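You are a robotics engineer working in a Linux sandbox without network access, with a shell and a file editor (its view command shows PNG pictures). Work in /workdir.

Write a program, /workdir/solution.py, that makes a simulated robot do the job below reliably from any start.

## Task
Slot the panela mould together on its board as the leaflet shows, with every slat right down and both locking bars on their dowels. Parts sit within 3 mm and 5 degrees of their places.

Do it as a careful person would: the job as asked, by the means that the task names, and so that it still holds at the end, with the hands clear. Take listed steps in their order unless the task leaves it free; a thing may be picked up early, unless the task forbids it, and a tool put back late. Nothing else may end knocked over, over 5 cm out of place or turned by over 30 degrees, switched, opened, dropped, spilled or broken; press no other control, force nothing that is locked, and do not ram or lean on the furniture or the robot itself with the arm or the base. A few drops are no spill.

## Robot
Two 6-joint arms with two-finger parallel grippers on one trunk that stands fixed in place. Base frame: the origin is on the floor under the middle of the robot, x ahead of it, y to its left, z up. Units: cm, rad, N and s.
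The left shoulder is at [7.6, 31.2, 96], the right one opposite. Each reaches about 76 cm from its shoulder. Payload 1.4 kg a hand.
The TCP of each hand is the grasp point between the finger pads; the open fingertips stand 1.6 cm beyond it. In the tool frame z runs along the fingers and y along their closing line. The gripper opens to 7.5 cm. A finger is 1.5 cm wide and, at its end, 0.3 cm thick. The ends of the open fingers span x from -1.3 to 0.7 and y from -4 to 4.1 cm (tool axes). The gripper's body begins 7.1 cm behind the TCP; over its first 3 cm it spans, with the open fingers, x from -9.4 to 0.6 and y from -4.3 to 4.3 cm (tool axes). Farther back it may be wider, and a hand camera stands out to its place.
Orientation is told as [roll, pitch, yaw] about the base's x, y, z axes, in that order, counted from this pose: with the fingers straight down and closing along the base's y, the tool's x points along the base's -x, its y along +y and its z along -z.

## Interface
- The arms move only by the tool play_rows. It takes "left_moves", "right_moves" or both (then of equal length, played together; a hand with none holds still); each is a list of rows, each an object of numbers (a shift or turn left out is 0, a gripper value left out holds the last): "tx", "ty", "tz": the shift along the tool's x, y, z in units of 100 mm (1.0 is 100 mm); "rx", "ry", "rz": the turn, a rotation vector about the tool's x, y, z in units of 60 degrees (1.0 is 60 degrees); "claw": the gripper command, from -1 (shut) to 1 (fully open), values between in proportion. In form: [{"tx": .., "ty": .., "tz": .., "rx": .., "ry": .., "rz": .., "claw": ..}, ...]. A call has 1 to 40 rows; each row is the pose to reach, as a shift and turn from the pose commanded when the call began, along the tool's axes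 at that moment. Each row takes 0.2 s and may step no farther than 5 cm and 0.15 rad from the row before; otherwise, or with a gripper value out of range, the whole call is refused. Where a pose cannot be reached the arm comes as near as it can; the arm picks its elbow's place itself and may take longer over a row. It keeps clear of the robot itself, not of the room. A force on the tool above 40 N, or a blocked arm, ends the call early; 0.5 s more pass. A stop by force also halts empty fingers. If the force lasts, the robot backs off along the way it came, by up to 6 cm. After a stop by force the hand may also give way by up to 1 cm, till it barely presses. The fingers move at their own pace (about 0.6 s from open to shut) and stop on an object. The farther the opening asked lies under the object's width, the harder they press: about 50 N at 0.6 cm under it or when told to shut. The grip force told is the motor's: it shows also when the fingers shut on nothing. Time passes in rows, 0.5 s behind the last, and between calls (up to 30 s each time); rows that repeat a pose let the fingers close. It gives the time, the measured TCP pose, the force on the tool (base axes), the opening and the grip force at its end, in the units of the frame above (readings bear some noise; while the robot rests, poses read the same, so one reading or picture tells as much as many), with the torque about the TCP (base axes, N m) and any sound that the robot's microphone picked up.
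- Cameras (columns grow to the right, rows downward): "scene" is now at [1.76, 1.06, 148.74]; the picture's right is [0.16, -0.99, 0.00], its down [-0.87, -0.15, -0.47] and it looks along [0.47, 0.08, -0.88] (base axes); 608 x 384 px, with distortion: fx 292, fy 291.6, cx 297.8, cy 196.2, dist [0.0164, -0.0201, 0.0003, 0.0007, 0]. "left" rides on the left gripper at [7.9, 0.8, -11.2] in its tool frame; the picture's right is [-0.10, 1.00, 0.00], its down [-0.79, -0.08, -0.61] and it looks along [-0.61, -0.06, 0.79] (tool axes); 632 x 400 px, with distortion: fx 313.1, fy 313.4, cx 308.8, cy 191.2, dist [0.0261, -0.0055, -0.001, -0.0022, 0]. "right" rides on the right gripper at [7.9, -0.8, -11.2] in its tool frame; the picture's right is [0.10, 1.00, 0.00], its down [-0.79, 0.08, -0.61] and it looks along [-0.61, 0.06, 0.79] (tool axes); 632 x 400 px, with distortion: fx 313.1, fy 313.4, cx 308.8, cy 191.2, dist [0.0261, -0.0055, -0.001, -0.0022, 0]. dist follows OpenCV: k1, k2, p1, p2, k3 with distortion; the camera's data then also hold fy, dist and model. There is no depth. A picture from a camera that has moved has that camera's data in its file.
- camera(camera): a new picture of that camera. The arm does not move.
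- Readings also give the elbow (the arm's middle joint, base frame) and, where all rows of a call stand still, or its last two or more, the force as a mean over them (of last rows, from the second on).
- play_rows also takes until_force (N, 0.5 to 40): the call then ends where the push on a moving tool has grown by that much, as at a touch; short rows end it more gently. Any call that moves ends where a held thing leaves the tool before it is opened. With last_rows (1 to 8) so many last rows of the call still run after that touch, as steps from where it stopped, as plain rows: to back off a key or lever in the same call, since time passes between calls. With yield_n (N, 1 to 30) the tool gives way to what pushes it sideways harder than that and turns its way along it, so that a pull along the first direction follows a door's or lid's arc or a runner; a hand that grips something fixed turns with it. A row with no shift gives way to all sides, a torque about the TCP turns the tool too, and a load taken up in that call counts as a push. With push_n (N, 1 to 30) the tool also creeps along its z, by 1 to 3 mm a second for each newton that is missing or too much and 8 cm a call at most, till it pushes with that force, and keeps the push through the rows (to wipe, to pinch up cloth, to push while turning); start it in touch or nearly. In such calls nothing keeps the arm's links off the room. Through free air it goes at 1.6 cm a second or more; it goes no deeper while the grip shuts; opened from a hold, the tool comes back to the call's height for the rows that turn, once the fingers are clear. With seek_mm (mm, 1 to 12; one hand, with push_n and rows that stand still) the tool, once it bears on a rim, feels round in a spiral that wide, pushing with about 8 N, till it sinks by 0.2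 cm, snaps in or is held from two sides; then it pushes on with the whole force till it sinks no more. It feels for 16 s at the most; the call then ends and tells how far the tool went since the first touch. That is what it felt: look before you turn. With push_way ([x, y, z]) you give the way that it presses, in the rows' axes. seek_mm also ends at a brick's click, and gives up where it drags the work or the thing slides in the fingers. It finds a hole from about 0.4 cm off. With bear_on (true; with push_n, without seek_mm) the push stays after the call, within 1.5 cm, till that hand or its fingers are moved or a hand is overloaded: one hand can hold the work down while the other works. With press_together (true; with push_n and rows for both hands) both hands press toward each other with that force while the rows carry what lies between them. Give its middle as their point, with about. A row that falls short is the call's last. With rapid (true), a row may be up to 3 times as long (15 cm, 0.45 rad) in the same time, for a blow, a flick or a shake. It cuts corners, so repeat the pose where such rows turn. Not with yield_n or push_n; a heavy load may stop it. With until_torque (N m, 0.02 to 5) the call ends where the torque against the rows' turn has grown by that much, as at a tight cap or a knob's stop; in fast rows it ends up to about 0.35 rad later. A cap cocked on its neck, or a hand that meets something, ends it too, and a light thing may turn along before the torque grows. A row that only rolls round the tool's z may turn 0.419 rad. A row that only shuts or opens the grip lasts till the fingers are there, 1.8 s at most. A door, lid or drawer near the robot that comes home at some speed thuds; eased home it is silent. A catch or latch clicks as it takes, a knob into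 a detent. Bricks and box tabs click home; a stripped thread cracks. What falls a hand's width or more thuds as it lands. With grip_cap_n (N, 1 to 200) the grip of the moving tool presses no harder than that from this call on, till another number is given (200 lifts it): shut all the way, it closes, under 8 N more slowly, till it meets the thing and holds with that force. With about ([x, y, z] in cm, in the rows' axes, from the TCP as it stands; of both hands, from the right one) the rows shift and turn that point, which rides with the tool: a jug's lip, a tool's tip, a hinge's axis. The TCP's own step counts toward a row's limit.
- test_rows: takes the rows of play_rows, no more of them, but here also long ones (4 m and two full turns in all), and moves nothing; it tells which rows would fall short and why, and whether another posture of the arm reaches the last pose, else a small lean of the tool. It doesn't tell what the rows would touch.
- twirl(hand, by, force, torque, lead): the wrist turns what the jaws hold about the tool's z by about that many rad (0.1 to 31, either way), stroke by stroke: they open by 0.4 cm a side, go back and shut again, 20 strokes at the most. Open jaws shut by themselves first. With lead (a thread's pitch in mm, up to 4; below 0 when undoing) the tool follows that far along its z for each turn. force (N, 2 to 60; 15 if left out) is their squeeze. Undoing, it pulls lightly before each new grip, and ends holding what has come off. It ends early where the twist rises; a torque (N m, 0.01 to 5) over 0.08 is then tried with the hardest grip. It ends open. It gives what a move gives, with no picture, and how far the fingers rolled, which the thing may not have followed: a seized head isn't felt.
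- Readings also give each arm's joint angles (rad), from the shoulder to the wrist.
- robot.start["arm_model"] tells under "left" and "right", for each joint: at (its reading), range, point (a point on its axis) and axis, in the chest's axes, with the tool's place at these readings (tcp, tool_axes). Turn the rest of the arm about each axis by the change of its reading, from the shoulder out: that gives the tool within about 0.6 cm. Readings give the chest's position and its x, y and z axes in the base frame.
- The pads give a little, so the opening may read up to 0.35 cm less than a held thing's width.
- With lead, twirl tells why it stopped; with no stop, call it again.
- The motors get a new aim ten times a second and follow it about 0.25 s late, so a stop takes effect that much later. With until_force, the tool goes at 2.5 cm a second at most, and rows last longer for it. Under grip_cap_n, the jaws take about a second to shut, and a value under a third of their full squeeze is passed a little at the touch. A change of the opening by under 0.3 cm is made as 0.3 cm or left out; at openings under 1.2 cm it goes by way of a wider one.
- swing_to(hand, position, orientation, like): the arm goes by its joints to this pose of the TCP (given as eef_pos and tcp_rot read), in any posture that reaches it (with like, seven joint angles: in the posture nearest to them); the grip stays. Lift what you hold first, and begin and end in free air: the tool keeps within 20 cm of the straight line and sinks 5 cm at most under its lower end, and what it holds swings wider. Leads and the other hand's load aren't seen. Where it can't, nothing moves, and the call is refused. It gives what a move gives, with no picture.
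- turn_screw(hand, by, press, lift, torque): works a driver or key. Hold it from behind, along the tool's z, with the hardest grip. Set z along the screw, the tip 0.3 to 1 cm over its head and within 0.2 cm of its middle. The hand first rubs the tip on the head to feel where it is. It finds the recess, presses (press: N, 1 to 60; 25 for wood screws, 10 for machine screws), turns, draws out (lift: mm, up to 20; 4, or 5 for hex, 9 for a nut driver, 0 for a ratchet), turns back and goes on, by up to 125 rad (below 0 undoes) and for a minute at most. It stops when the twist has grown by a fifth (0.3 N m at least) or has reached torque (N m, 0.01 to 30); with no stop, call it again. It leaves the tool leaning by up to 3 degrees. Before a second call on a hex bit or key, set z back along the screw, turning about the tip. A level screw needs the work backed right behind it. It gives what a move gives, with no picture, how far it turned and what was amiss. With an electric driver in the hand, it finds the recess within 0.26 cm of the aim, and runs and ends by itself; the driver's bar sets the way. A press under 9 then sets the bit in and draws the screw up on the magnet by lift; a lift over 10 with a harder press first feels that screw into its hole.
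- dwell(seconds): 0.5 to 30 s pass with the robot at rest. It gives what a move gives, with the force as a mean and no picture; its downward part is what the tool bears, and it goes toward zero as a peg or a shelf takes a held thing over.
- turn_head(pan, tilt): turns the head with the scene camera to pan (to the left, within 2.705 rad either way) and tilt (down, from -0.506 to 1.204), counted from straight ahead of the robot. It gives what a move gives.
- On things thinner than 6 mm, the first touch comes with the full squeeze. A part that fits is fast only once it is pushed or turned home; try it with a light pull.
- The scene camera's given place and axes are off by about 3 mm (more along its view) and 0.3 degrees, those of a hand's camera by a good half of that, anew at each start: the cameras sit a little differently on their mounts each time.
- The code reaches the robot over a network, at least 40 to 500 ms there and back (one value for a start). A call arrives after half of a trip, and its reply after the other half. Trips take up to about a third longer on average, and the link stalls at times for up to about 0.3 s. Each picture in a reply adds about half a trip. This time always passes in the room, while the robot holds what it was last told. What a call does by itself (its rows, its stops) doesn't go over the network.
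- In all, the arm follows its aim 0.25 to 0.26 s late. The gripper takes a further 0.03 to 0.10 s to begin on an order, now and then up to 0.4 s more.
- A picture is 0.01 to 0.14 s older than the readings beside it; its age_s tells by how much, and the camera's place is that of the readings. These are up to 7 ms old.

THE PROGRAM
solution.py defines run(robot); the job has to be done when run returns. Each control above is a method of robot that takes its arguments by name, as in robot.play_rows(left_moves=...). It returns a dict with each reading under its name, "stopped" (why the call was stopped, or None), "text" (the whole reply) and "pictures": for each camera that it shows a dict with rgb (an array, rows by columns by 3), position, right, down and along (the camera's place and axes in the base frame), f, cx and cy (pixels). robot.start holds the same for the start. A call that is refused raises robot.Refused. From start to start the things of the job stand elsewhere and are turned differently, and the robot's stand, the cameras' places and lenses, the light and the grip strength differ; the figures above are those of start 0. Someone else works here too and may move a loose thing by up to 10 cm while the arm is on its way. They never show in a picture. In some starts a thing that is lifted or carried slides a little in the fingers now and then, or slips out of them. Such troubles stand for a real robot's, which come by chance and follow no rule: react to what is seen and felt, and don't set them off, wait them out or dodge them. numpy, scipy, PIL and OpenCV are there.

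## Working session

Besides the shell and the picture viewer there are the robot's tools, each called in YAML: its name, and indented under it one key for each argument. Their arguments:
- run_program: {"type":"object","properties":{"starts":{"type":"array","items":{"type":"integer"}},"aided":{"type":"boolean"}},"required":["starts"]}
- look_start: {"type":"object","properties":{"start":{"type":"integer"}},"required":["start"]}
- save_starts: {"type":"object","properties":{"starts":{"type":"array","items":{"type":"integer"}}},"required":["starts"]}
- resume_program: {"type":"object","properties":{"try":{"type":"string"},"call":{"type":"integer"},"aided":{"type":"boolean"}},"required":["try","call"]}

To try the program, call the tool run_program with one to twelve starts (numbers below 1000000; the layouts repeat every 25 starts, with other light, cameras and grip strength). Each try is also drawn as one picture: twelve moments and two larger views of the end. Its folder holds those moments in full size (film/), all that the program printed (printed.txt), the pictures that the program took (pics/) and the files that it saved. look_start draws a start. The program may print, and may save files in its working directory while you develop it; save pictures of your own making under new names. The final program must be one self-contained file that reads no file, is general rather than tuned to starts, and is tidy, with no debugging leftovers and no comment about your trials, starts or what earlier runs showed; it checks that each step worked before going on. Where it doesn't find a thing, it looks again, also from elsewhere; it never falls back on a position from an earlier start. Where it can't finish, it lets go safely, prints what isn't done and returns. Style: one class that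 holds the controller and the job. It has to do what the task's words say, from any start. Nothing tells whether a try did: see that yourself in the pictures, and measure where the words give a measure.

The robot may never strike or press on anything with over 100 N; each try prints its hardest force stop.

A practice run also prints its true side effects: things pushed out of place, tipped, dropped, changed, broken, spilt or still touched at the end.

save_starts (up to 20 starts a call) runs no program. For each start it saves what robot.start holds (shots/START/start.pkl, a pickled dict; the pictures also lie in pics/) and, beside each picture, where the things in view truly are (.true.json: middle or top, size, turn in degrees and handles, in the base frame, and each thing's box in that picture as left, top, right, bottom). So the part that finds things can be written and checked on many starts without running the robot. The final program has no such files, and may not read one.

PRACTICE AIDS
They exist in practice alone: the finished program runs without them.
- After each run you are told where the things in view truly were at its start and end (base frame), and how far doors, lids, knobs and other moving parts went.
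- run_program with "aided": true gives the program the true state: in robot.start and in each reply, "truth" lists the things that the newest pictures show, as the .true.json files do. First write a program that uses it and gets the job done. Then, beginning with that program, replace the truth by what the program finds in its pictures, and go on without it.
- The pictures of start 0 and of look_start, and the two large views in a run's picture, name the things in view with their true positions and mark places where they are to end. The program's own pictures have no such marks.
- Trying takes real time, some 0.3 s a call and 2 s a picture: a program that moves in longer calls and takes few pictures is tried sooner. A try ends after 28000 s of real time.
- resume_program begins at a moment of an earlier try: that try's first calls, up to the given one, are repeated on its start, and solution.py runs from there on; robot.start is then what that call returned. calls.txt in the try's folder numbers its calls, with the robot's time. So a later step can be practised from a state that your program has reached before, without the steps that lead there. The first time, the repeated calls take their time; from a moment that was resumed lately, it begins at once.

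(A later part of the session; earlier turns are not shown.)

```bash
        return twist(inv(self.where(arm.tool) @ focus) @ goal)

    def nudge(self, arm, focus, goal, weights):
        """One small step of a frame on the tool toward a goal, by those joints that promise the least error."""
        tool, slope = self.locate(arm.tool)
        error = weights * self.deviation(arm, focus, goal)
        slope = weights[:, None] * (adjoint(inv(tool @ focus)) @ slope[:, arm.slot])
        options = []
        for joints in (list(choice) for size in range(1, 7) for choice in combinations(range(6), size)):
            used, step = slope[:, joints], np.zeros(6)
            step[joints] = np.linalg.solve(used.T @ used + 3 * np.eye(len(joints)), used.T @ error)
            options.append((norm(error - slope @ step) ** 2 + 0.5 * norm(used * JITTER[joints]) ** 2, step))
        step = min(options, key=lambda option: option[0])[1]
        step *= min(1.0, 0.05 / (np.abs(step).max() + 1e-9))
        way = np.sign(step)
        lead = np.clip(way * (arm.aim - arm.angles - SAG), 0.8 * PLAY, 2 * PLAY)
        self.play(arm, [np.where(way != 0, arm.angles + SAG + step + way * lead, arm.aim)])

    def settle(self, arm, focus, goal, weights, tolerance, tries):
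        """Steers a frame on the tool onto a goal; gives the weighted error that is left."""
        for _ in range(tries):
            if norm(weights * self.deviation(arm, focus, goal)) < tolerance:
                break
            self.nudge(arm, focus, goal, weights)
        return norm(weights * self.deviation(arm, focus, goal))

    def wiggle(self, arm):
        """Works the joints to and fro about their aims, so that a chamfer can guide the held part."""
        rows = np.arange(1, 22)[:, None]
        sway = np.sin(rows * np.array([1.05, 0.8, 0.8, 0.6, 0.9, 0.7])) * np.minimum(1, (21 - rows) / 8)
        self.play(arm, list(arm.aim + 1.5 * PLAY * sway))

    def set_fingers(self, arm, opening):
        arm.claw = 2 * opening / FULL_OPENING - 1
        self.play(arm, [arm.aim] * 3)

    # ------------------------------------------------------------ planning

    def relief(self, part):
        """The height of whatever stands at each cell of the table, without this part."""
        relief = np.full(GRID_SIZE, self.where(self.table)[2, 3], np.float32)
        pieces = [carry(self.where(thing), piece.corners) for thing in self.standing(part) for piece in thing.shape]
        for corners in sorted(pieces, key=lambda corners: corners[:, 2].max()):
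            cells = np.rint((corners[:, :2] - GRID_CORNER) / GRID_CELL).astype(np.int32)[:, ::-1]
            cv2.fillConvexPoly(relief, cv2.convexHull(cells.copy()), float(corners[:, 2].max()))
        return relief

    def opening(self, grip, place):
        """How wide the fingers open round a part: less between the dowels and slats of the mould."""
        x, y, _ = (inv(self.where(self.board)) @ place)[:3, 3]
        return grip.width + (min(grip.gap, 0.8) if abs(x) < 15 and abs(y) < 9 else grip.gap)

    def strain(self, arm, grip, place, reliefs, lift):
        """A cost for holding a part at a place by a grip and lifting it; infinite where the arm can't do it."""
        tool = place @ grip.tool
        if tool[2, 2] > 0.4:
            return np.inf
        cloud = hand_cloud(self.opening(grip, place), arm.side, arm.mount)
        fingers, points = cloud[:, 2] > -3.5, carry(tool, cloud)
        bare, near, far = (points[:, 2] - height_at(relief, points) for relief in reliefs)
        if bare[fingers].min() < -0.05 or far[~fingers].min() < 0.3:
            return np.inf
        angles, miss = self.solve(arm, tool, arm.zero)
        if miss > 0.1 or np.minimum(angles - arm.low, arm.high - angles).min() < 0.06:
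            return np.inf
        miss = self.solve(arm, pose(z=lift) @ tool, angles)[1]
        crowding = min(1.0, 3 * max(0.0, -near[fingers].min())) + max(0.0, 1.5 - far[~fingers].min())
        return np.inf if miss > 1.5 else 12 * max(0.0, 1.05 - angles[ELBOW]) ** 2 + 2 * miss + crowding

    def holds(self, part, grips, place, reliefs):
        """The cost of each arm and grip, by their numbers, that can take up or set down a part at a place."""
        lift = max(0.0, self.where(self.table)[2, 3] + DOWEL_TOP + 1.7 - carry(place, part.corners)[:, 2].min())
        costs = {(a, g): self.strain(arm, grip, place, reliefs, lift)
                 for (a, arm), (g, grip) in product(enumerate(self.arms), enumerate(grips))}
        return {key: cost for key, cost in costs.items() if np.isfinite(cost)}

    def arrivals(self, part, seat, reliefs):
        """The ways to set a part in a seat, either way round."""
        grips = part.layer.grips
        return [Record(key=(a, g), arm=self.arms[a], grip=grips[g], seat=seat, place=place, cost=cost + grips[g].cost)
                for place in (seat.place, seat.place @ pose(rz=np.pi))
                for (a, g), cost in self.holds(part, grips, self.where(seat.fixture) @ place, reliefs).items()]

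    def handover(self, part, starts, arrivals, reliefs):
        """The best way for one hand to take a part and hold it out for the other, which can set it down."""
        meetings = [pose(x, 3, self.where(self.table)[2, 3] + 16, rz=yaw) @ pose(rx=roll) for x, yaw, roll in
                    product((42, 49), np.arange(8) * np.pi / 4, np.radians((-85, -50, -25, 25, 50, 85)))]
        pairs, costs = [], {}
        for (cost, arm, grip), end in product(starts, arrivals):
            if arm is not end.arm:
                pairs.append((cost + end.cost, arm, grip, end))
        plans = []
        for cost, arm, grip, end in sorted(pairs, key=lambda pair: pair[0]):
            hands = (arm, grip), (end.arm, end.grip)
            first, second = (carry(g.tool, hand_cloud(g.width + g.gap, a.side, a.mount)) for a, g in hands)
            if KDTree(first).query(second, distance_upper_bound=1.8)[0].min() < 1.8:
                continue
            for a, g in hands:
                if (a.name, id(g)) not in costs:
                    costs[a.name, id(g)] = np.array([self.strain(a, g, place, reliefs, 0) +
                                                     (place @ g.tool)[2, 2] + 1 for place in meetings])
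            both = sum(costs[a.name, id(g)] for a, g in hands)
            if np.isfinite(both.min()):
                plans.append(Record(cost=cost + both.min(), arm=arm, grip=grip, meeting=meetings[both.argmin()], end=end))
            if len(plans) > 12 or len(costs) > 60:
                break
        return min(plans, key=lambda plan: plan.cost, default=None)

    def plan(self, part, seat):
        """The next move of a part toward a seat: straight there, to a stop on the way, or into the other hand."""
        layer, relief = part.layer, self.relief(part)
        reliefs = [cv2.dilate(relief, np.ones((size, size))) for size in (1, 5, 13)]
        holder = next((arm for arm in self.arms if arm.held is part), None)
        if holder:
            starts = {(a, g): 0.0 for (a, arm), (g, grip) in product(enumerate(self.arms), enumerate(layer.grips))
                      if arm is holder and grip is holder.grip}
        else:
            starts = self.holds(part, layer.grips, self.where(part), reliefs)

        def cheapest(begins, ends):
            return min((Record(cost=begins[end.key] + end.cost, arm=end.arm, grip=end.grip, meeting=None, end=end)
                        for end in ends if end.key in begins), key=lambda plan: plan.cost, default=None)

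        last = self.arrivals(part, seat, reliefs)
        ends, plan = list(last), cheapest(starts, last)
        if plan and plan.cost < DETOUR + 0.5:
            return plan
        for stop in layer.seats + layer.rests:
            if stop.part is None and stop is not seat:
                onward = cheapest(self.holds(part, layer.grips, self.where(stop.fixture) @ stop.place, reliefs), last)
                for end in self.arrivals(part, stop, reliefs) if onward else ():
                    end.cost += onward.cost + DETOUR
                    ends.append(end)
        plan = cheapest(starts, ends)
        if plan or not ends:
            return plan
        if holder:
            return self.handover(part, [(0.0, holder, holder.grip)], ends, reliefs)
        grips = layer.grips + layer.rescues
        starts = [(cost + grips[g].cost, self.arms[a], grips[g])
                  for (a, g), cost in self.holds(part, grips, self.where(part), reliefs).items()]
        return self.handover(part, starts, ends, reliefs)

    # ------------------------------------------------------------ handling a part

    def pick(self, part, arm, grip):
        """Takes a part where it lies, or out of the other hand."""
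        giver, focus = self.other(arm), inv(grip.tool) @ grip.point
        weights = np.array([1, 1, 0.7, 5, 5, 5])

        def point(height):
            return self.where(part) @ grip.point @ pose(z=height)

        if giver.held is not part:
            self.park(giver)
        opening = self.opening(grip, self.where(part))
        self.rise(arm)
        arm.claw = 2 * opening / FULL_OPENING - 1
        self.travel(arm, point(7) @ inv(focus))
        self.doubt(part, (0.1, 0.1, 0.02, 0.01, 0.003, 0.005))
        seen = self.look(arm, part)
        if seen:
            self.move(arm, point(grip.depth + 1.1) @ inv(focus))
            seen = self.look(arm, part)
        if not seen:
            raise RuntimeError(f"a {part.name} is not where it was")
        for height, tries in ((grip.depth + 0.4, 6), (grip.depth - 0.2, 3), (grip.depth / 2 - 0.1, 2), (0, 3)):
            self.settle(arm, focus, point(height), weights, 0.18, tries)
        if self.deviation(arm, focus, point(0))[2] > -0.45:
            self.set_fingers(arm, 0)
        self.note("grip", part, arm.opening, self.deviation(arm, focus, point(0))[:3])
        if not -0.35 < arm.opening - grip.width < 0.25:
            self.set_fingers(arm, opening)
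            self.move(arm, point(5) @ inv(focus))
            raise RuntimeError(f"the fingers missed a {part.name}")
        offset = twist(inv(self.where(arm.tool)) @ self.where(part) @ grip.tool) * (1, 0, 1, 0, 1, 0)
        self.attach(part, arm.tool, pose(*offset) @ inv(grip.tool), 0.6 * SLIDE + (0, 0.02, 0, 0.005, 0, 0.005), grip.tool)
        self.assign(part, None)
        arm.held, arm.grip = part, grip
        if giver.held is part:
            giver.held = None
            self.set_fingers(giver, giver.grip.width + giver.grip.gap)
            away = inv(giver.grip.tool) @ giver.grip.point
            self.move(giver, self.where(giver.tool) @ away @ pose(z=6) @ inv(away))
            self.park(giver)
        self.rise(arm)

    def lower(self, part, arm, seat, place):
        """Lines a held part up over a seat and lowers it in; tells whether the seat has taken it."""
        span, bottom = part.layer.span, pose(z=part.corners[:, 2].min())
        weights = np.array([1, 1, 0.4, 2, span / 2, max(4, span)])
        aside = np.zeros(2)

        def goal(height):
            return self.where(seat.fixture) @ place @ pose(*aside, height)

        def steer(height, tolerance, tries):
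            return self.settle(arm, self.local(part) @ bottom, goal(height) @ bottom, weights, tolerance, tries)

        def look():
            if not self.look(arm, seat.fixture):
                raise RuntimeError(f"the {seat.fixture.name} is not where it was")
            if self.match(part) < 0.35:
                raise RuntimeError(f"a {part.name} sits askew in the fingers")

        def ends():
            return carry(inv(goal(0)) @ self.where(part), [(-span, 0, 0), (span, 0, 0)])[:, 2]

        self.travel(arm, goal(max(seat.entry, seat.first_entry) + 2.5) @ inv(self.local(part)))
        self.doubt(part, 0.5 * SLIDE, arm.grip.tool)
        look()
        if seat.first_entry:
            self.move(arm, goal(seat.first_entry + 0.7) @ inv(self.local(part)))
            steer(seat.first_entry + 0.4, 0.15, 6)
        for attempt in range(4):
            self.move(arm, goal(seat.entry + 0.8) @ inv(self.local(part)), 0.8)
            steer(seat.entry + 0.5, 0.18, 6)
            for _ in range(4):
                look()
                error = steer(seat.entry + 0.35, 0.1, 0)
                if error > 0.12:
                    steer(seat.entry + 0.35, 0.1, 8)
                if error < 0.18:
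                    break
            self.note("over", part, seat, place)
            for depth in (0.0, 0.35, 0.7) if seat.entry else ():
                steer(seat.entry - depth, 0.12, 2)
            if seat.entry and ends().mean() > seat.entry - 0.45:
                self.note("blocked", part, ends())
                self.wiggle(arm)
            if not seat.entry or ends().mean() < seat.entry - 0.45:
                self.move(arm, goal(-0.6) @ inv(self.local(part)), 0.6)
            for stuck in (False, True):
                if stuck:
                    self.wiggle(arm)
                self.doubt(part, 0.5 * SLIDE, arm.grip.tool)
                self.doubt(seat.fixture, 0.5 * SHIFT)
                self.doubt(arm.wrist, (0.1, 0.1, 0.1, 0.004, 0.004, 0.004))
                look()
                self.note("pressed", part, seat, place)
                offset = norm((inv(goal(0)) @ self.where(part))[:2, 3] + aside)
                if ends().max() < 0.6 or offset > 0.45:
                    break
            if offset < 0.45 and ends().max() < max(0.6, seat.entry - 0.45 * (attempt == 0)):
                return True
            aside = self.random.normal(0, 0.07, 2)
        return False

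    def release(self, part, arm):
        """Lets a part go and takes the hand up, to where its camera has a slanting view of it."""
        self.play(arm, [arm.angles + SAG])
        opening, arm.held = arm.grip.width + 0.65, None
        self.attach(part, self.table, inv(self.where(self.table)) @ self.where(part), (0.15, 0.15, 0.3, 0.03, 0.03, 0.015))
        self.set_fingers(arm, opening)
        self.move(arm, pose(z=5.5) @ self.where(arm.tool), 1.0)
        turn = self.where(arm.tool)[:3, 0] * (1, 1, 0)
        turn /= norm(turn)
        self.move(arm, pose(*2.5 * turn + 2.5 * arm.side * np.cross(turn, (0, 0, 1)), rz=0) @ pose(z=1) @ self.where(arm.tool))

    def check(self, view, part, seat):
        """Sees in a picture whether a part is right down in a seat; else where it is, or that it is lost."""
        now = inv(self.where(seat.fixture)) @ self.where(part)
        place = max((seat.place, seat.place @ pose(rz=np.pi)), key=lambda place: place[:3, 0] @ now[:3, 0])
        self.fit_best([view], [part], [
            (0, partial(self.attach, part, seat.fixture, place, (0.08, 0.06, 0.03, 0.02, 0.003, 0.008))),
            (3, partial(self.attach, part, seat.fixture, now, (0.2, 0.2, 0.5, 0.05, 0.05, 0.02)))])
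        misses = carry(inv(place) @ self.local(part), [(-part.layer.span, 0, 0), (part.layer.span, 0, 0)])
        misses = np.abs(misses - [(-part.layer.span, 0, 0), (part.layer.span, 0, 0)])
        self.note("released", part, seat, place)
        if self.match(part) < 0.45:
            self.lose(part)
        else:
            self.assign(part, seat if misses.max() < (0.45 if seat.entry > 1 else 1.0) else None)
        return part.seat is seat

    def place(self, part, end):
        arm, seat = end.arm, end.seat
        self.park(self.other(arm))
        if not self.lower(part, arm, seat, end.place):
            raise RuntimeError(f"a {part.name} does not go into its place")
        self.release(part, arm)
        view = self.picture(arm)
        self.doubt(seat.fixture, 0.5 * SHIFT)
        self.fit(view, self.standing(part))
        if not self.check(view, part, seat):
            raise RuntimeError(f"a {part.name} is not right down in its place")

    def put_down(self, arm):
        """Lowers whatever a hand holds onto its rack, or straight down, and lets go."""
        part = arm.held
        rack = self.where(part.layer.rests[0].fixture)
        relief, points = self.relief(part), outline(part.shape)[:, 0]
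        spots = [np.r_[rack[:2, 3] + (0, y), self.where(part)[2, 3]] for y in np.arange(-9, 10, 4.5)]

        def fall(shift):
            there = carry(pose(*shift) @ self.where(part), points)
            return (there[:, 2] - height_at(relief, there)).min()

        self.rise(arm)
        shifts = [spot - self.where(part)[:3, 3] for spot in spots]
        shifts = [shift for shift in shifts if self.solve(arm, pose(*shift) @ self.where(arm.tool), arm.zero)[1] < 0.5]
        self.travel(arm, pose(*max(shifts + [np.zeros(3)], key=fall)) @ self.where(arm.tool))
        self.move(arm, pose(z=-fall(np.zeros(3))) @ self.where(arm.tool), 0.6)
        self.release(part, arm)
        self.lose(part)

    # ------------------------------------------------------------ the job

    def advance(self, layer):
        """Does the next thing toward filling a layer's first free seat; gives the part that it moved."""
        held = [arm.held for arm in self.arms if arm.held]
        for part in layer.parts:
            if not part.known and not held:
                self.recover(part)
        for number, seat in enumerate(layer.seats):
            placed = [other.part for other in layer.seats if other.part]
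            loose = [part for part in layer.parts if part.known and not any(part is other for other in placed)]
            loose.sort(key=lambda part: part.seat is not None)
            later = [other.part for other in layer.seats[number + 1:] if other.part and other.waiting]
            for part in (held or later + loose) if seat.part is None else ():
                if plan := self.plan(part, seat):
                    return self.carry_out(part, plan, seat)
        if not held:
            raise RuntimeError(f"no {layer.name} can be brought to its place")
        self.put_down(next(arm for arm in self.arms if arm.held))

    def carry_out(self, part, plan, seat):
        self.note("plan", part, plan)
        try:
            if not plan.arm.held:
                self.pick(part, plan.arm, plan.grip)
            if plan.meeting is not None:
                self.travel(plan.arm, plan.meeting @ plan.grip.tool)
                self.doubt(part, SLIDE, plan.grip.tool)
                self.look(plan.arm, self.board)
                self.pick(part, plan.end.arm, plan.end.grip)
            self.place(part, plan.end)
            plan.end.seat.waiting, part.mishaps = plan.end.seat is not seat, 0
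        except (RuntimeError, self.robot.Refused) as trouble:
            print("Setback:", trouble)
            self.regroup(part)

    def regroup(self, part):
        """After a mishap: sees afresh where things are, and starts over with a part that keeps failing."""
        part.mishaps += 1
        holder = next((arm for arm in self.arms if arm.held is part), None)
        if part.known:
            loose = part.seat is None and not holder
            self.survey([self.board])
            if holder and part.mishaps % 3 == 0:
                self.put_down(holder)
            elif not holder and (loose or part.mishaps > 1):
                self.lose(part)

    def inspect(self, layers):
        """Looks over the mould from both sides and checks every part that should be in it."""
        for arm, x in zip(self.arms, (-6, 6)):
            self.hover(arm, (self.where(self.board) @ pose(x, 0, SLAT_TOP))[:3, 3])
            if not self.look(arm, self.board):
                self.survey([self.board])
                continue
            doubtful = [seat for layer in layers for seat in layer.seats
                        if seat.part and seat.part.shown > 15 and self.match(seat.part) < 0.6]
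            view = self.picture(arm) if doubtful else None
            for seat in doubtful:
                self.check(view, seat.part, seat)

    def build(self):
        self.survey([self.board, self.long_rack, self.cross_rack])
        for arm, rack in zip(self.arms[::-1], (self.cross_rack, self.long_rack)):
            arm.claw = -0.6
            for heading in (0.0, 0.3, -0.3):
                self.hover(arm, self.where(rack)[:3, 3], heading)
                if self.look(arm, rack):
                    break
                self.survey([rack])
        for _ in range(40):
            layer = next((layer for layer in self.layers if not all(seat.part for seat in layer.seats)), None)
            if layer:
                self.advance(layer)
                continue
            self.inspect(self.layers)
            if all(seat.part for layer in self.layers for seat in layer.seats):
                return

    def note(self, *args):
        pass

    def run(self):
        try:
            self.build()
        except (RuntimeError, self.robot.Refused) as trouble:
            print("Giving up:", trouble)
        for arm in self.arms:
            for step in (self.put_down, self.park) if arm.held else (self.park,):
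                try:
                    step(arm)
                except (RuntimeError, self.robot.Refused) as trouble:
                    print("Setback:", trouble)
        for layer in self.layers:
            if missing := sum(seat.part is None for seat in layer.seats):
                print(f"Not done: {missing} of {len(layer.seats)} {layer.name}s are not in place.")


def run(robot):
    MouldBuilder(robot).run()
EOF
python3 - <<'EOF'
s=open('p1_tools.py').read()
s=s.replace("from itertools import","from functools import partial\nfrom itertools import")
s=s.replace("ROW_KEYS =",'''SLIDE = np.array([0.2, 0.04, 0.2, 0.01, 0.04, 0.01])  # how far a part may slide in the fingers, in tool axes
SHIFT = np.array([0.2, 0.2, 0.0, 0.0, 0.0, 0.01])  # how far a touch may shift a thing on the table
DETOUR = 2.0  # the planner's cost of setting a part down on its way
ROW_KEYS =''')
s=s.replace("def search(view, edges, chosen, slope, start, random):","def search(view, edges, slope, start, random):")
s=s.replace("shifts the chosen edge points","shifts the edge points").replace("slope[chosen].T @ slope[chosen] / chosen.sum()","slope.T @ slope / len(slope)").replace("[1][chosen]","[1]").replace("edges.weight[chosen, None]","edges.weight[:, None]").replace("slope[chosen] @ ways.T","slope @ ways.T")
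open('p1_tools.py','w').write(s)
s=open('p2_class.py').read()
s=s.replace("first_entry=first_entry, part=None)","first_entry=first_entry, part=None, waiting=False)")
open('p2_class.py','w').write(s)
EOF
grep -n chosen p1_tools.py
```

```text
(no output)
```

```bash
cd /workdir/dev; ls -la; wc -l p1_tools.py p2_class.py hooks.py; cat p1_tools.py
```

```text
total 284
drwxr-xr-x 2 agent agent  4096 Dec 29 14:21 .
drwxr-xr-x 7 agent agent  4096 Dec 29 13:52 ..
-rw-r--r-- 1 agent agent  1518 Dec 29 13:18 an2.py
-rw-r--r-- 1 agent agent   602 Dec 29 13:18 an3.py
-rw-r--r-- 1 agent agent  1278 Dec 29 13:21 an4.py
-rw-r--r-- 1 agent agent  5479 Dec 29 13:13 b1.pkl
-rw-r--r-- 1 agent agent 26731 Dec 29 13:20 b2.pkl
-rw-r--r-- 1 agent agent  1820 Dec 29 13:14 base.py
-rw-r--r-- 1 agent agent  1460 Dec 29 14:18 bench.py
-rw-r--r-- 1 agent agent   680 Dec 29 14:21 best.npy
-rw-r--r-- 1 agent agent  3462 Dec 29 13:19 bundle.py
-rw-r--r-- 1 agent agent  2457 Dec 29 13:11 cams1.pkl
-rw-r--r-- 1 agent agent   770 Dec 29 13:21 claw.py
-rw-r--r-- 1 agent agent  2069 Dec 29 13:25 col.py
-rw-r--r-- 1 agent agent   254 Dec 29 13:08 crop.py
-rw-r--r-- 1 agent agent  1553 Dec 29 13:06 e1.py
-rw-r--r-- 1 agent agent  2162 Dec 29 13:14 e2.py
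-rw-r--r-- 1 agent agent  1601 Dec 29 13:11 fit1.py
-rw-r--r-- 1 agent agent  1453 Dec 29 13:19 fit2.py
-rw-r--r-- 1 agent agent  4073 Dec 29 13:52 hooks.py
-rw-r--r-- 1 agent agent  1622 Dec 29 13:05 kin.py
-rwxr-xr-x 1 agent agent   250 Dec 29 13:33 mk.sh
-rw-r--r-- 1 agent agent   609 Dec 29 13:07 mont.py
-rw-r--r-- 1 agent agent   457 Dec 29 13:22 mount.pkl
-rw-r--r-- 1 agent agent  1145 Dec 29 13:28 off_scene.py
-rw-r--r-- 1 agent agent   922 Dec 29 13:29 off_scene2.py
-rw-r--r-- 1 agent agent  1024 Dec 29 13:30 ov.py
-rw-r--r-- 1 agent agent 22085 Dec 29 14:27 p1_tools.py
-rw-r--r-- 1 agent agent 49635 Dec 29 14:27 p2_class.py
-rw-r--r-- 1 agent agent  1876 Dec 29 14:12 rp.py
-rw-r--r-- 1 agent agent   954 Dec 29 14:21 t1.py
-rw-r--r-- 1 agent agent  2073 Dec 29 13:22 tri.py
-rw-r--r-- 1 agent agent 25398 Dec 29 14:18 v1_class.py
-rw-r--r-- 1 agent agent 16440 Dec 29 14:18 v1_tools.py
-rw-r--r-- 1 agent agent  9926 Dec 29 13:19 vis0.py
  433 p1_tools.py
  930 p2_class.py
   69 hooks.py
 1432 total
"""Slots the panela mould together: three long slats, five cross slats, two locking bars.

The edges of the parts' shapes are fitted to every picture. One Kalman filter keeps the places of
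the parts, how each lies in the fingers, and the errors of the arms' readings. The arms steer a
held part onto its place by that estimate. Lengths are in cm, angles in rad.
"""
from functools import partial
from itertools import combinations, product
from types import SimpleNamespace as Record

import cv2
import numpy as np
from numpy.linalg import inv, norm
from scipy.ndimage import maximum_filter1d
from scipy.spatial import ConvexHull, KDTree
from scipy.spatial.transform import Rotation

# The mould. Each part's x runs along its length, its z up.
TABLE_HEIGHT = 74.5
PLATE_TOP, COMB_TOP, SLAT_TOP, DOWEL_TOP = 1.8, 3.6, 5.8, 7.9
GROOVE_PITCH, NOTCH_PITCH, RACK_PITCH = 6.2, 5.4, 4.5
NOTCH_WIDTH, CHAMFER = 1.14, 0.2
DOWEL_X, DOWEL_Y = 13.1, 3.1
QUARTER = np.pi / 2

# Each material's colour on a top face, and how a side may differ: in shade, in light, against glare.
TABLE, PLATE, COMB, DOWEL, PALE, RED, GREEN, HOLE, RACK = range(9)
COLOURS = np.log(12.0 + np.array([[146, 99, 64], [148, 101, 61], [77, 56, 49], [205, 175, 135], [205, 164, 116],
                                  [139, 71, 49], [74, 114, 86], [15, 37, 26], [88, 87, 74]]))
COLOURS = np.repeat(COLOURS[:, None], 3, axis=1)
COLOURS[TABLE, 2] = np.log([245, 235, 230])
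SIDE_SHADES = np.array([[0, 0], [-0.35, 0.3], [-0.45, 0.1], [-0.1, 0.1], [-0.45, 0.15],
                        [-0.35, 0.2], [-0.4, 0.15], [0, 0], [-0.3, 0.2]])[:, [0, 1, 0]]

# The relief of the table is kept on a grid with this corner, cell and size.
GRID_CORNER, GRID_CELL, GRID_SIZE = np.array([25.0, -55.0]), 0.1, (600, 1250)

# The arms: how far a joint trails its aim through friction, how unevenly, and how it sags.
JOINTS = [0, 1, 3, 4, 5, 6]
ELBOW = 2
PLAY = np.array([4.5, 13.0, 13.0, 8.0, 7.0, 7.5]) / 1000
JITTER = np.array([2.0, 4.0, 5.0, 5.0, 3.5, 3.5]) / 1000
SAG = np.array([0.0, 3.0, -4.0, 1.0, 0.0, 0.0]) / 1000
FULL_OPENING = 7.5
FINGERS_DOWN = np.diag([-1.0, 1.0, -1.0, 1.0])
PAD = np.array([0.25, 0.0, 1.5])
SLIDE = np.array([0.2, 0.04, 0.2, 0.01, 0.04, 0.01])  # how far a part may slide in the fingers, in tool axes
SHIFT = np.array([0.2, 0.2, 0.0, 0.0, 0.0, 0.01])  # how far a touch may shift a thing on the table
DETOUR = 2.0  # the planner's cost of setting a part down on its way
ROW_KEYS = ("tx", "ty", "tz", "rx", "ry", "rz")
ROW_UNITS = np.array([10.0] * 3 + [np.pi / 3] * 3)


# ---------------------------------------------------------------- poses and arm kinematics

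def pose(x=0.0, y=0.0, z=0.0, rx=0.0, ry=0.0, rz=0.0):
    """The 4x4 pose of a shift and a rotation vector."""
    matrix = np.eye(4)
    matrix[:3, :3] = cv2.Rodrigues(np.array([rx, ry, rz], float))[0]
    matrix[:3, 3] = x, y, z
    return matrix


def twist(matrix):
    """The six numbers from which pose() makes this matrix."""
    return np.r_[matrix[:3, 3], Rotation.from_matrix(matrix[:3, :3]).as_rotvec()]


def from_axes(axes, origin):
    matrix = pose(*origin)
    left, _, right = np.linalg.svd(np.transpose(axes))
    matrix[:3, :3] = left @ right
    return matrix


def carry(matrix, points):
    """The points moved by a pose, or by each of a stack of poses."""
    return np.asarray(points, float) @ matrix[..., :3, :3].swapaxes(-1, -2) + matrix[..., None, :3, 3]


def poses(places, angles):
    """A stack of poses, from their origins and their roll, pitch and yaw."""
    stack = np.tile(np.eye(4), (len(places), 1, 1))
    stack[:, :3, :3], stack[:, :3, 3] = Rotation.from_euler("xyz", angles).as_matrix(), places
    return stack


def adjoint(matrix):
    """Takes small motions told in this frame to its parent frame."""
    (x, y, z), turn = matrix[:3, 3], matrix[:3, :3]
    result = np.zeros((6, 6))
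    result[:3, :3] = result[3:, 3:] = turn
    result[:3, 3:] = np.array([[0, -z, y], [z, 0, -x], [-y, x, 0]]) @ turn
    return result


def forward(arm, angles):
    """The tool's pose in the shoulder's frame, and the motion that each joint gives it."""
    matrix, screws = np.eye(4), np.zeros((6, 6))
    for j, change in enumerate(angles - arm.zero):
        screws[:, j] = adjoint(matrix) @ arm.screws[j]
        step = pose(0, 0, 0, *arm.screws[j, 3:] * change)
        step[:3, 3] = arm.pivots[j] - step[:3, :3] @ arm.pivots[j]
        matrix = matrix @ step
    return matrix @ arm.zero_tool, screws


def inverse(arm, goal, angles):
    """The joint angles that come nearest to a pose in the shoulder's frame, and the miss."""
    scale = np.array([1, 1, 1, 25, 25, 25])
    for _ in range(25):
        now, screws = forward(arm, angles)
        back = inv(now)
        error = scale * twist(back @ goal)
        slope = scale[:, None] * (adjoint(back) @ screws)
        free = np.ones(6, bool)
        for _ in range(2):
            step = np.linalg.solve((slope * free).T @ (slope * free) + 0.3 * np.eye(6), (slope * free).T @ error)
            free &= ~((angles <= arm.low) & (step < 0) | (angles >= arm.high) & (step > 0))
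        size = np.abs(step).max()
        angles = np.clip(angles + step * min(1.0, 0.4 / (size + 1e-9)), arm.low, arm.high)
        if size < 2e-4:
            break
    return angles, norm(error)


# ---------------------------------------------------------------- shapes, as lists of convex solids

def solid(corners, material):
    corners = np.array(corners, float)
    hull = ConvexHull(corners)
    planes, face = np.unique(hull.equations.round(6) + 0.0, axis=0, return_inverse=True)
    face = face.ravel()
    edges = [(*np.delete(hull.simplices[i], k), face[i], face[j])
             for i, around in enumerate(hull.neighbors) for k, j in enumerate(around) if face[i] < face[j]]
    edges = np.array(edges)
    return Record(corners=corners, planes=planes, material=material,
                  edges=np.hstack([corners[edges[:, 0]], corners[edges[:, 1]],
                                   planes[edges[:, 2], :3], planes[edges[:, 3], :3]]))


def block(xs, ys, zs, material):
    return solid(list(product(xs, ys, zs)), material)


def peg(x, y, rings, material):
    around = np.arange(12) * np.pi / 6
    return solid([(x + r * np.cos(a), y + r * np.sin(a), z) for z, r in rings for a in around], material)


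def teeth(half_length, notches, root, tip):
    """The outlines of the teeth that stand between chamfered notches."""
    shoulder = tip - CHAMFER * np.sign(tip - root)
    sides = [[(-half_length, root), (-half_length, tip)]]
    for middle, side in product(notches, (-1, 1)):
        wall = middle + side * NOTCH_WIDTH / 2
        sides.append([(wall, root), (wall, shoulder), (wall + side * CHAMFER, tip)])
    sides.append([(half_length, root), (half_length, tip)])
    return [first + second for first, second in zip(sides[::2], sides[1::2])]


def slat_shape(half_length, notches, way, material):
    faces, root = (-0.5, 0.5), -0.04 * way
    return [block((-half_length, half_length), faces, (-2 * way, root), material)] + [
        solid([(x, y, z) for x, z in outline for y in faces], material)
        for outline in teeth(half_length, notches, root, 2 * way)]


def bar_shape():
    holes = [peg(x, 0, [(0.6, 0.46), (0.705, 0.46)], HOLE) for x in (-DOWEL_Y, DOWEL_Y)]
    return [block((-7.8, 7.8), (-0.9, 0.9), (-0.7, 0.7), GREEN)] + holes


def board_shape():
    shape = [block((-15.25, 15.25), (-9, 9), (0, PLATE_TOP), PLATE)]
    stop = [(14.05, PLATE_TOP), (14.05, COMB_TOP - 0.3), (14.35, COMB_TOP), (15.22, COMB_TOP), (15.22, PLATE_TOP)]
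    for end in (-1, 1):
        for outline in teeth(8.19, np.arange(-1, 2) * GROOVE_PITCH, PLATE_TOP, COMB_TOP):
            shape.append(solid([(end * x, y, z) for y, z in outline for x in (12.21, 14.01)], COMB))
        shape.append(solid([(end * x, y, z) for x, z in stop for y in (-8.19, 8.19)], COMB))
        shape += [peg(end * DOWEL_X, y, [(COMB_TOP, 0.4), (DOWEL_TOP - 0.25, 0.4), (DOWEL_TOP, 0.27)], DOWEL)
                  for y in (-DOWEL_Y, DOWEL_Y)]
    return shape


def rack_shape(half_length, rib, slats, bars=()):
    shape = [block((-half_length, half_length), (-11.5, 11.5), (0, 0.78), RACK)]
    walls = [slats[0] - 2.5, *(y + side for y in slats for side in (-0.82, 0.82)), slats[-1] + 2.5]
    for end in (-1, 1):
        shape += [block((end * rib - 0.62, end * rib + 0.62), span, (0.78, 1.8), RACK)
                  for span in zip(walls[::2], walls[1::2])]
        shape += [block((end * 5.0, end * 6.2), (y - 1.5, y + 1.5), (0.78, 1.6), RACK) for y in bars]
    return shape


def hand_outline(opening, side):
    """Convex pieces of a gripper, in its tool frame; side is 1 for the left hand, -1 for the right."""
    levels = [(1.55, -0.3, 0.22), (-1.35, -2.7, 0.75), (-4.8, -5.3, 2.3), (-6.5, -6.6, 2.5)]
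    pieces = [list(product((-9.4, 0.5), (-4.3, 4.3), (-12, -7.5))),
              list(product((-3, 0.8), (side * (opening / 2 - 3.7), side * (opening / 2 + 2.4)), (-8, -6.3)))]
    for finger, pair in product((-1, 1), zip(levels, levels[1:])):
        pieces.append([(x, finger * (opening / 2 + y), z)
                       for z, back, thickness in pair for x in (back, 0.85) for y in (0, thickness)])
    return pieces


def hand_cloud(opening, side, mount):
    """Points over a gripper and its camera, in the tool frame."""
    pieces = hand_outline(opening, side) + [carry(mount, list(product((-2, 2), (-2, 2), (-3.3, 0.2))))]
    return np.vstack([np.linspace(first, second, 7) for piece in pieces for first, second in combinations(piece, 2)])


def outline(shape):
    """Points along a shape's outer edges: place, direction and the normals of both faces there."""
    rows = []
    for piece in shape:
        for start, end, first, second in piece.edges.reshape(-1, 4, 3) if piece.material != HOLE else ():
            count = round(norm(end - start) / 1.4 + 0.1)
            for point in np.linspace(start, end, 2 * count + 1)[1::2]:
                if not any((other.planes @ [*point, 1]).max() < 1e-3 for other in shape if other is not piece):
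                    rows.append([point, (end - start) / norm(end - start), first, second])
    return np.array(rows)


def grip(roll, spot, depth, width, gap, lengthwise, flip, lean):
    """A way to hold a part: from the side that a roll brings up, with the fingertips at a spot on that side.

    The fingers close across the part, or lengthwise on one of its teeth. The hand comes in along the z of point.
    """
    point = pose(rx=roll) @ pose(rz=flip) @ pose(*spot) @ pose(z=-depth) @ pose(rz=QUARTER * lengthwise)
    leaning = point @ pose(ry=-lean)
    return Record(point=leaning if roll else point, tool=leaning @ FINGERS_DOWN @ pose(*-PAD), depth=depth,
                  width=width, gap=gap, cost=3 * abs(lean - 0.35) + 8 * max(0.0, lean - 0.7) + 0.1 * abs(spot[0]))


def upright_grips(spots, top, depth, width, lengthwise=False):
    """The grips by which a part can be set in its seat."""
    return [grip(0, (x, 0, top), depth, width, 0.7 if lengthwise else 1.4, lengthwise, flip, lean)
            for x, flip, lean in product(spots, (0, np.pi), np.radians(np.arange(10, 51, 5)))]


def rescue_grips(spots, half_width, half_height, tooth=0.0, notched_side=0):
    """The grips by which a part that has fallen over can be taken up."""
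    found = []
    for x, flip, lean in product(spots, (0, np.pi), np.radians((0, 15, 30))):
        for roll in (-QUARTER, QUARTER):
            found.append(grip(roll, (x, 0, half_width), 0.2 + half_width, 2 * half_height, 1.2, False, flip, lean))
            if tooth:
                y = 1.4 * notched_side * np.sin(roll) * np.cos(flip)
                found.append(grip(roll, (x, y, half_width), 0.7, tooth, 0.7, True, flip, lean))
        found.append(grip(np.pi, (x, 0, half_height), 1.0, 2 * half_width, 1.4, False, flip, lean))
    return found


def height_at(relief, points):
    cells = np.clip(np.rint((points[..., :2] - GRID_CORNER) / GRID_CELL).astype(int), 0, np.array(GRID_SIZE) - 1)
    return relief[cells[..., 0], cells[..., 1]]


# ---------------------------------------------------------------- pictures

def prepare(picture):
    """A picture freed of its distortion, with its lens data and a mask of what can't be used."""
    lens = np.array([[picture["f"], 0, picture["cx"]], [0, picture.get("fy", picture["f"]), picture["cy"]], [0, 0, 1]])
    bend = np.array(picture.get("dist", np.zeros(5)), float)
    rgb = np.ascontiguousarray(picture["rgb"])
    inside = cv2.undistort(np.full(rgb.shape[:2], 255, np.uint8), lens, bend) == 255
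    inside[[0, -1]] = inside[:, [0, -1]] = False
    return Record(colour=cv2.GaussianBlur(cv2.undistort(rgb, lens, bend).astype(np.float32), (0, 0), 0.7) + 12,
                  focal=np.diag(lens)[:2], centre=lens[:2, 2],
                  hidden=cv2.dilate((~inside).astype(np.uint8), np.ones((7, 7))))


def camera_pose(picture):
    return from_axes([picture[axis] for axis in ("right", "down", "along")], picture["position"])


def project(view, points):
    return points[..., :2] / np.maximum(points[..., 2:], 0.5) * view.focal + view.centre


def hide(view, points, margin):
    """Masks the outline of these points, which are given in the camera's frame."""
    outline = cv2.convexHull(np.rint(project(view, points)).astype(np.int32))
    cv2.fillConvexPoly(view.hidden, outline, 1)
    cv2.polylines(view.hidden, [outline], True, 1, 2 * margin)


def cast(view, bodies, pixels):
    """The depth, material and face normal that each pixel shows of the bodies (shape, pose)."""
    rays = np.c_[(pixels - view.centre) / view.focal, np.ones(len(pixels))]
    depth, material, normal = np.full(len(rays), np.inf), np.full(len(rays), TABLE), np.zeros((len(rays), 3))
    for shape, place in bodies:
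        for piece in shape:
            corners = carry(place, piece.corners)
            if corners[:, 2].max() < 0.5:
                continue
            near = np.arange(len(rays))
            if corners[:, 2].min() > 0.5:
                spots = project(view, corners)
                near = near[((pixels > spots.min(0) - 1) & (pixels < spots.max(0) + 1)).all(1)]
            normals = piece.planes[:, :3] @ place[:3, :3].T
            slope = rays[near] @ normals.T + 1e-12
            reach = (normals @ place[:3, 3] - piece.planes[:, 3]) / slope
            entry = np.where(slope < 0, reach, -np.inf)
            first, last = entry.max(1), np.where(slope > 0, reach, np.inf).min(1)
            hit = (first > 0) & (first < last) & (first < depth[near])
            depth[near[hit]], material[near[hit]] = first[hit], piece.material
            normal[near[hit]] = normals[entry[hit].argmax(1)]
    return depth, material, normal


def visible_edges(view, bodies, up, screens=()):
    """Points along the bodies' edges that should show, each with the change of colour expected across it."""
    columns = []
    for owner, (shape, place) in enumerate(bodies):
        start, end, first, second = np.split(np.vstack([piece.edges for piece in shape]), 4, axis=1)
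        start, end = carry(place, start), carry(place, end)
        facing = [((normal @ place[:3, :3].T) * start).sum(1) < 0 for normal in (first, second)]
        wanted = (facing[0] != facing[1]) | (facing[0] & ((first * second).sum(1) < 0.8))
        wanted &= np.maximum(start[:, 2], end[:, 2]) > 2
        counts = wanted * np.minimum(norm(project(view, end) - project(view, start), axis=1) / 4 + 0.5, 150).astype(int)
        line = np.repeat(np.arange(len(counts)), counts)
        share = (np.arange(len(line)) - (np.cumsum(counts) - counts)[line] + 0.5) / counts[line]
        run = (end - start)[line]
        columns.append(np.c_[start[line] + share[:, None] * run, run, counts[line], np.full(len(line), owner)])
    table = np.vstack(columns)
    spots = np.clip(np.rint(project(view, table[:, :3])), 0, np.array(view.hidden.shape[::-1]) - 1).astype(int)
    table = table[(table[:, 2] > 2) & (view.hidden[spots[:, 1], spots[:, 0]] == 0)]
    points = table[:, :3]
    pixels = project(view, points)
    along = project(view, points + 1e-4 * table[:, 3:6]) - pixels
    across = along[:, ::-1] * [-1, 1] / (norm(along, axis=1, keepdims=True) + 1e-12)
    offsets = (0, 0.05, -0.05, 1.5, -1.5)
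    depth, material, normal = (found.reshape(len(offsets), len(points), *found.shape[1:]) for found in
                               cast(view, [*bodies, *screens], np.vstack([pixels + k * across for k in offsets])))
    steep = 1 - np.clip(normal @ up, 0, 1)
    shade = COLOURS[material] + (steep[..., None] * SIDE_SHADES[material])[..., None]
    change = shade[1] - shade[2]
    alone = np.abs(shade[1:3] - shade[3:]).max((0, 2, 3)) < 0.02
    keep = (depth[0] > points[:, 2] - 0.03) & (np.abs(change[:, :2]).max((1, 2)) > 0.15)
    sure = (change[:, 0] * change[:, 1]).sum(1) > 0
    change = change - 0.5 * change.mean(2, keepdims=True)
    weight = np.where(sure, 1, 0.4) * np.where(alone, 1, 0.25) / (1 + table[:, 6] / 15)
    return Record(points=points[keep], pixels=pixels[keep], across=across[keep], owner=table[keep, 7].astype(int),
                  change=change[keep] / (norm(change[keep], axis=2, keepdims=True) + 1e-9), sure=sure[keep],
                  weight=weight[keep])


def sample(image, pixels):
    pixels = pixels.astype(np.float32)
    return cv2.remap(image, pixels[..., 0], pixels[..., 1], cv2.INTER_CUBIC, borderMode=cv2.BORDER_REPLICATE)


def contrast(view, edges, reach, step):
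    """How strongly the expected change of colour shows at each offset across each edge point."""
    offsets = np.arange(-reach - 1, reach + 1 + step / 2, step)
    colours = sample(view.colour, edges.pixels[:, None] + edges.across[:, None] * offsets[:, None])
    colours = np.log(np.maximum(colours, 5)) if reach > 3 else colours / colours.mean(1, keepdims=True)
    gap = round(1 / step)
    strength = np.einsum("noc,nlc->lno", colours[:, 2 * gap:] - colours[:, :-2 * gap], edges.change).max(0) / 2
    return offsets[gap:-gap], strength


def nearest_edges(view, edges, reach):
    """The offset of the best edge near each edge point, and how clearly it shows (0 to 1)."""
    offsets, strength = contrast(view, edges, reach, 0.5)
    inner = strength[:, 1:-1]
    peaks = np.where((inner >= strength[:, :-2]) & (inner > strength[:, 2:]), inner, 0)
    peaks = peaks * np.exp(-0.5 * (offsets[1:-1] / (0.6 * reach)) ** 2)
    best = peaks.argmax(1) + 1
    before, top, after = (strength[np.arange(len(best)), best + k] for k in (-1, 0, 1))
    fraction = np.clip(0.5 * (before - after) / np.minimum(before - 2 * top + after, -1e-9), -0.5, 0.5)
    return offsets[best] + 0.5 * fraction, (peaks.max(1) > 0) * np.clip((top - 0.01) / 0.04, 0, 1)


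def search(view, edges, slope, start, random):
    """The likeliest correction, of many that are each drawn onto the nearest edges of the picture.

    A correction shifts the edge points across their edges by slope @ correction.
    """
    sizes, ways = np.linalg.eigh(slope.T @ slope / len(slope))
    ways = ways[:, sizes > 0.1].T
    if sizes[-1] < 0.6:
        return np.zeros(slope.shape[1])
    reach = int(np.clip(4 * sizes[-1] ** 0.5, 12, 60))
    strength = contrast(view, edges, reach, 1.0)[1]
    peaks = strength >= maximum_filter1d(strength, 3, axis=1)
    peaks = peaks * np.tanh(np.maximum(strength - 0.008, 0) / 0.05) * edges.weight[:, None]
    shifts, origin = slope @ ways.T, ways @ start
    products = (shifts[:, :, None] * shifts[:, None]).reshape(len(shifts), -1)
    offsets, rows = np.arange(-reach, reach + 1), np.arange(len(shifts))
    gaps = offsets[:, None] - np.arange(-2 * reach, 2 * reach + 1) / 2

    def rate(trials, blur):
        bell = np.exp(-0.5 * (gaps / blur) ** 2)
        places = rows, np.clip(np.rint(2 * (trials @ shifts.T + reach)).astype(int), 0, 4 * reach)
        support, pull = (peaks @ bell)[places], (peaks @ (bell * gaps))[places]
        return support.sum(1) - 0.3 * ((trials + origin) ** 2).sum(1), support, pull

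    trials = random.normal(size=(2000, len(ways))) * random.uniform(0.3, 1.4, (2000, 1))
    for blur, count in ((9, 300), (6, 300), (3.5, 200), (2.5, 150), (1.7, 80), (1.1, 30)):
        if blur > max(3.5, 0.8 * sizes[-1] ** 0.5):
            continue
        trials = np.vstack([trials[np.argsort(-rate(trials, blur)[0])[:count]], np.zeros(len(ways))])
        for _ in range(3):
            _, support, pull = rate(trials, blur)
            stiffness = (support @ products).reshape(len(trials), len(ways), -1) + 0.6 * blur ** 2 * np.eye(len(ways))
            force = pull @ shifts - 0.6 * blur ** 2 * (trials + origin)
            trials = trials + 1.4 * np.linalg.solve(stiffness, force[..., None])[..., 0]
    return trials[rate(trials, 1.0)[0].argmax()] @ ways


def edge_field(view, blur):
    """The edges of a picture, smeared: complex numbers whose angle is twice that of the edge's normal."""
    image = np.log(view.colour)
    field = ((cv2.Sobel(image, -1, 1, 0) + 1j * cv2.Sobel(image, -1, 0, 1)) ** 2).mean(2) / 64
    field *= np.tanh(np.maximum(np.abs(field) ** 0.5 - 0.012, 0) / 0.04) / (np.abs(field) + 1e-9) * (view.hidden == 0)
    real, imaginary = (cv2.GaussianBlur(part.copy(), (0, 0), blur) for part in (field.real, field.imag))
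    return (real + 1j * imaginary) * max(1.0, 0.7 * blur)


def suit(view, field, points, stack):
    """How well an outline suits a picture's edge field at each of a stack of poses in the camera's frame."""
    places = carry(stack, points[:, 0])
    eye = inv(stack)[:, :3, 3]
    facing = np.any([eye @ points[:, k].T > (points[:, 0] * points[:, k]).sum(1) for k in (2, 3)], axis=0)
    pixels = project(view, places)
    along = (project(view, carry(stack, points[:, 0] + 0.01 * points[:, 1])) - pixels) @ [1, 1j]
    spots = np.clip(np.rint(pixels).astype(int), 0, np.array(field.shape[::-1]) - 1)
    spots = spots[..., 1], spots[..., 0]
    agreement = -(field[spots] * np.conj(along) ** 2).real / (np.abs(along) ** 2 + 1e-12)
    return (facing * (agreement - 0.15 * (view.hidden[spots] == 0))).sum(1)
```

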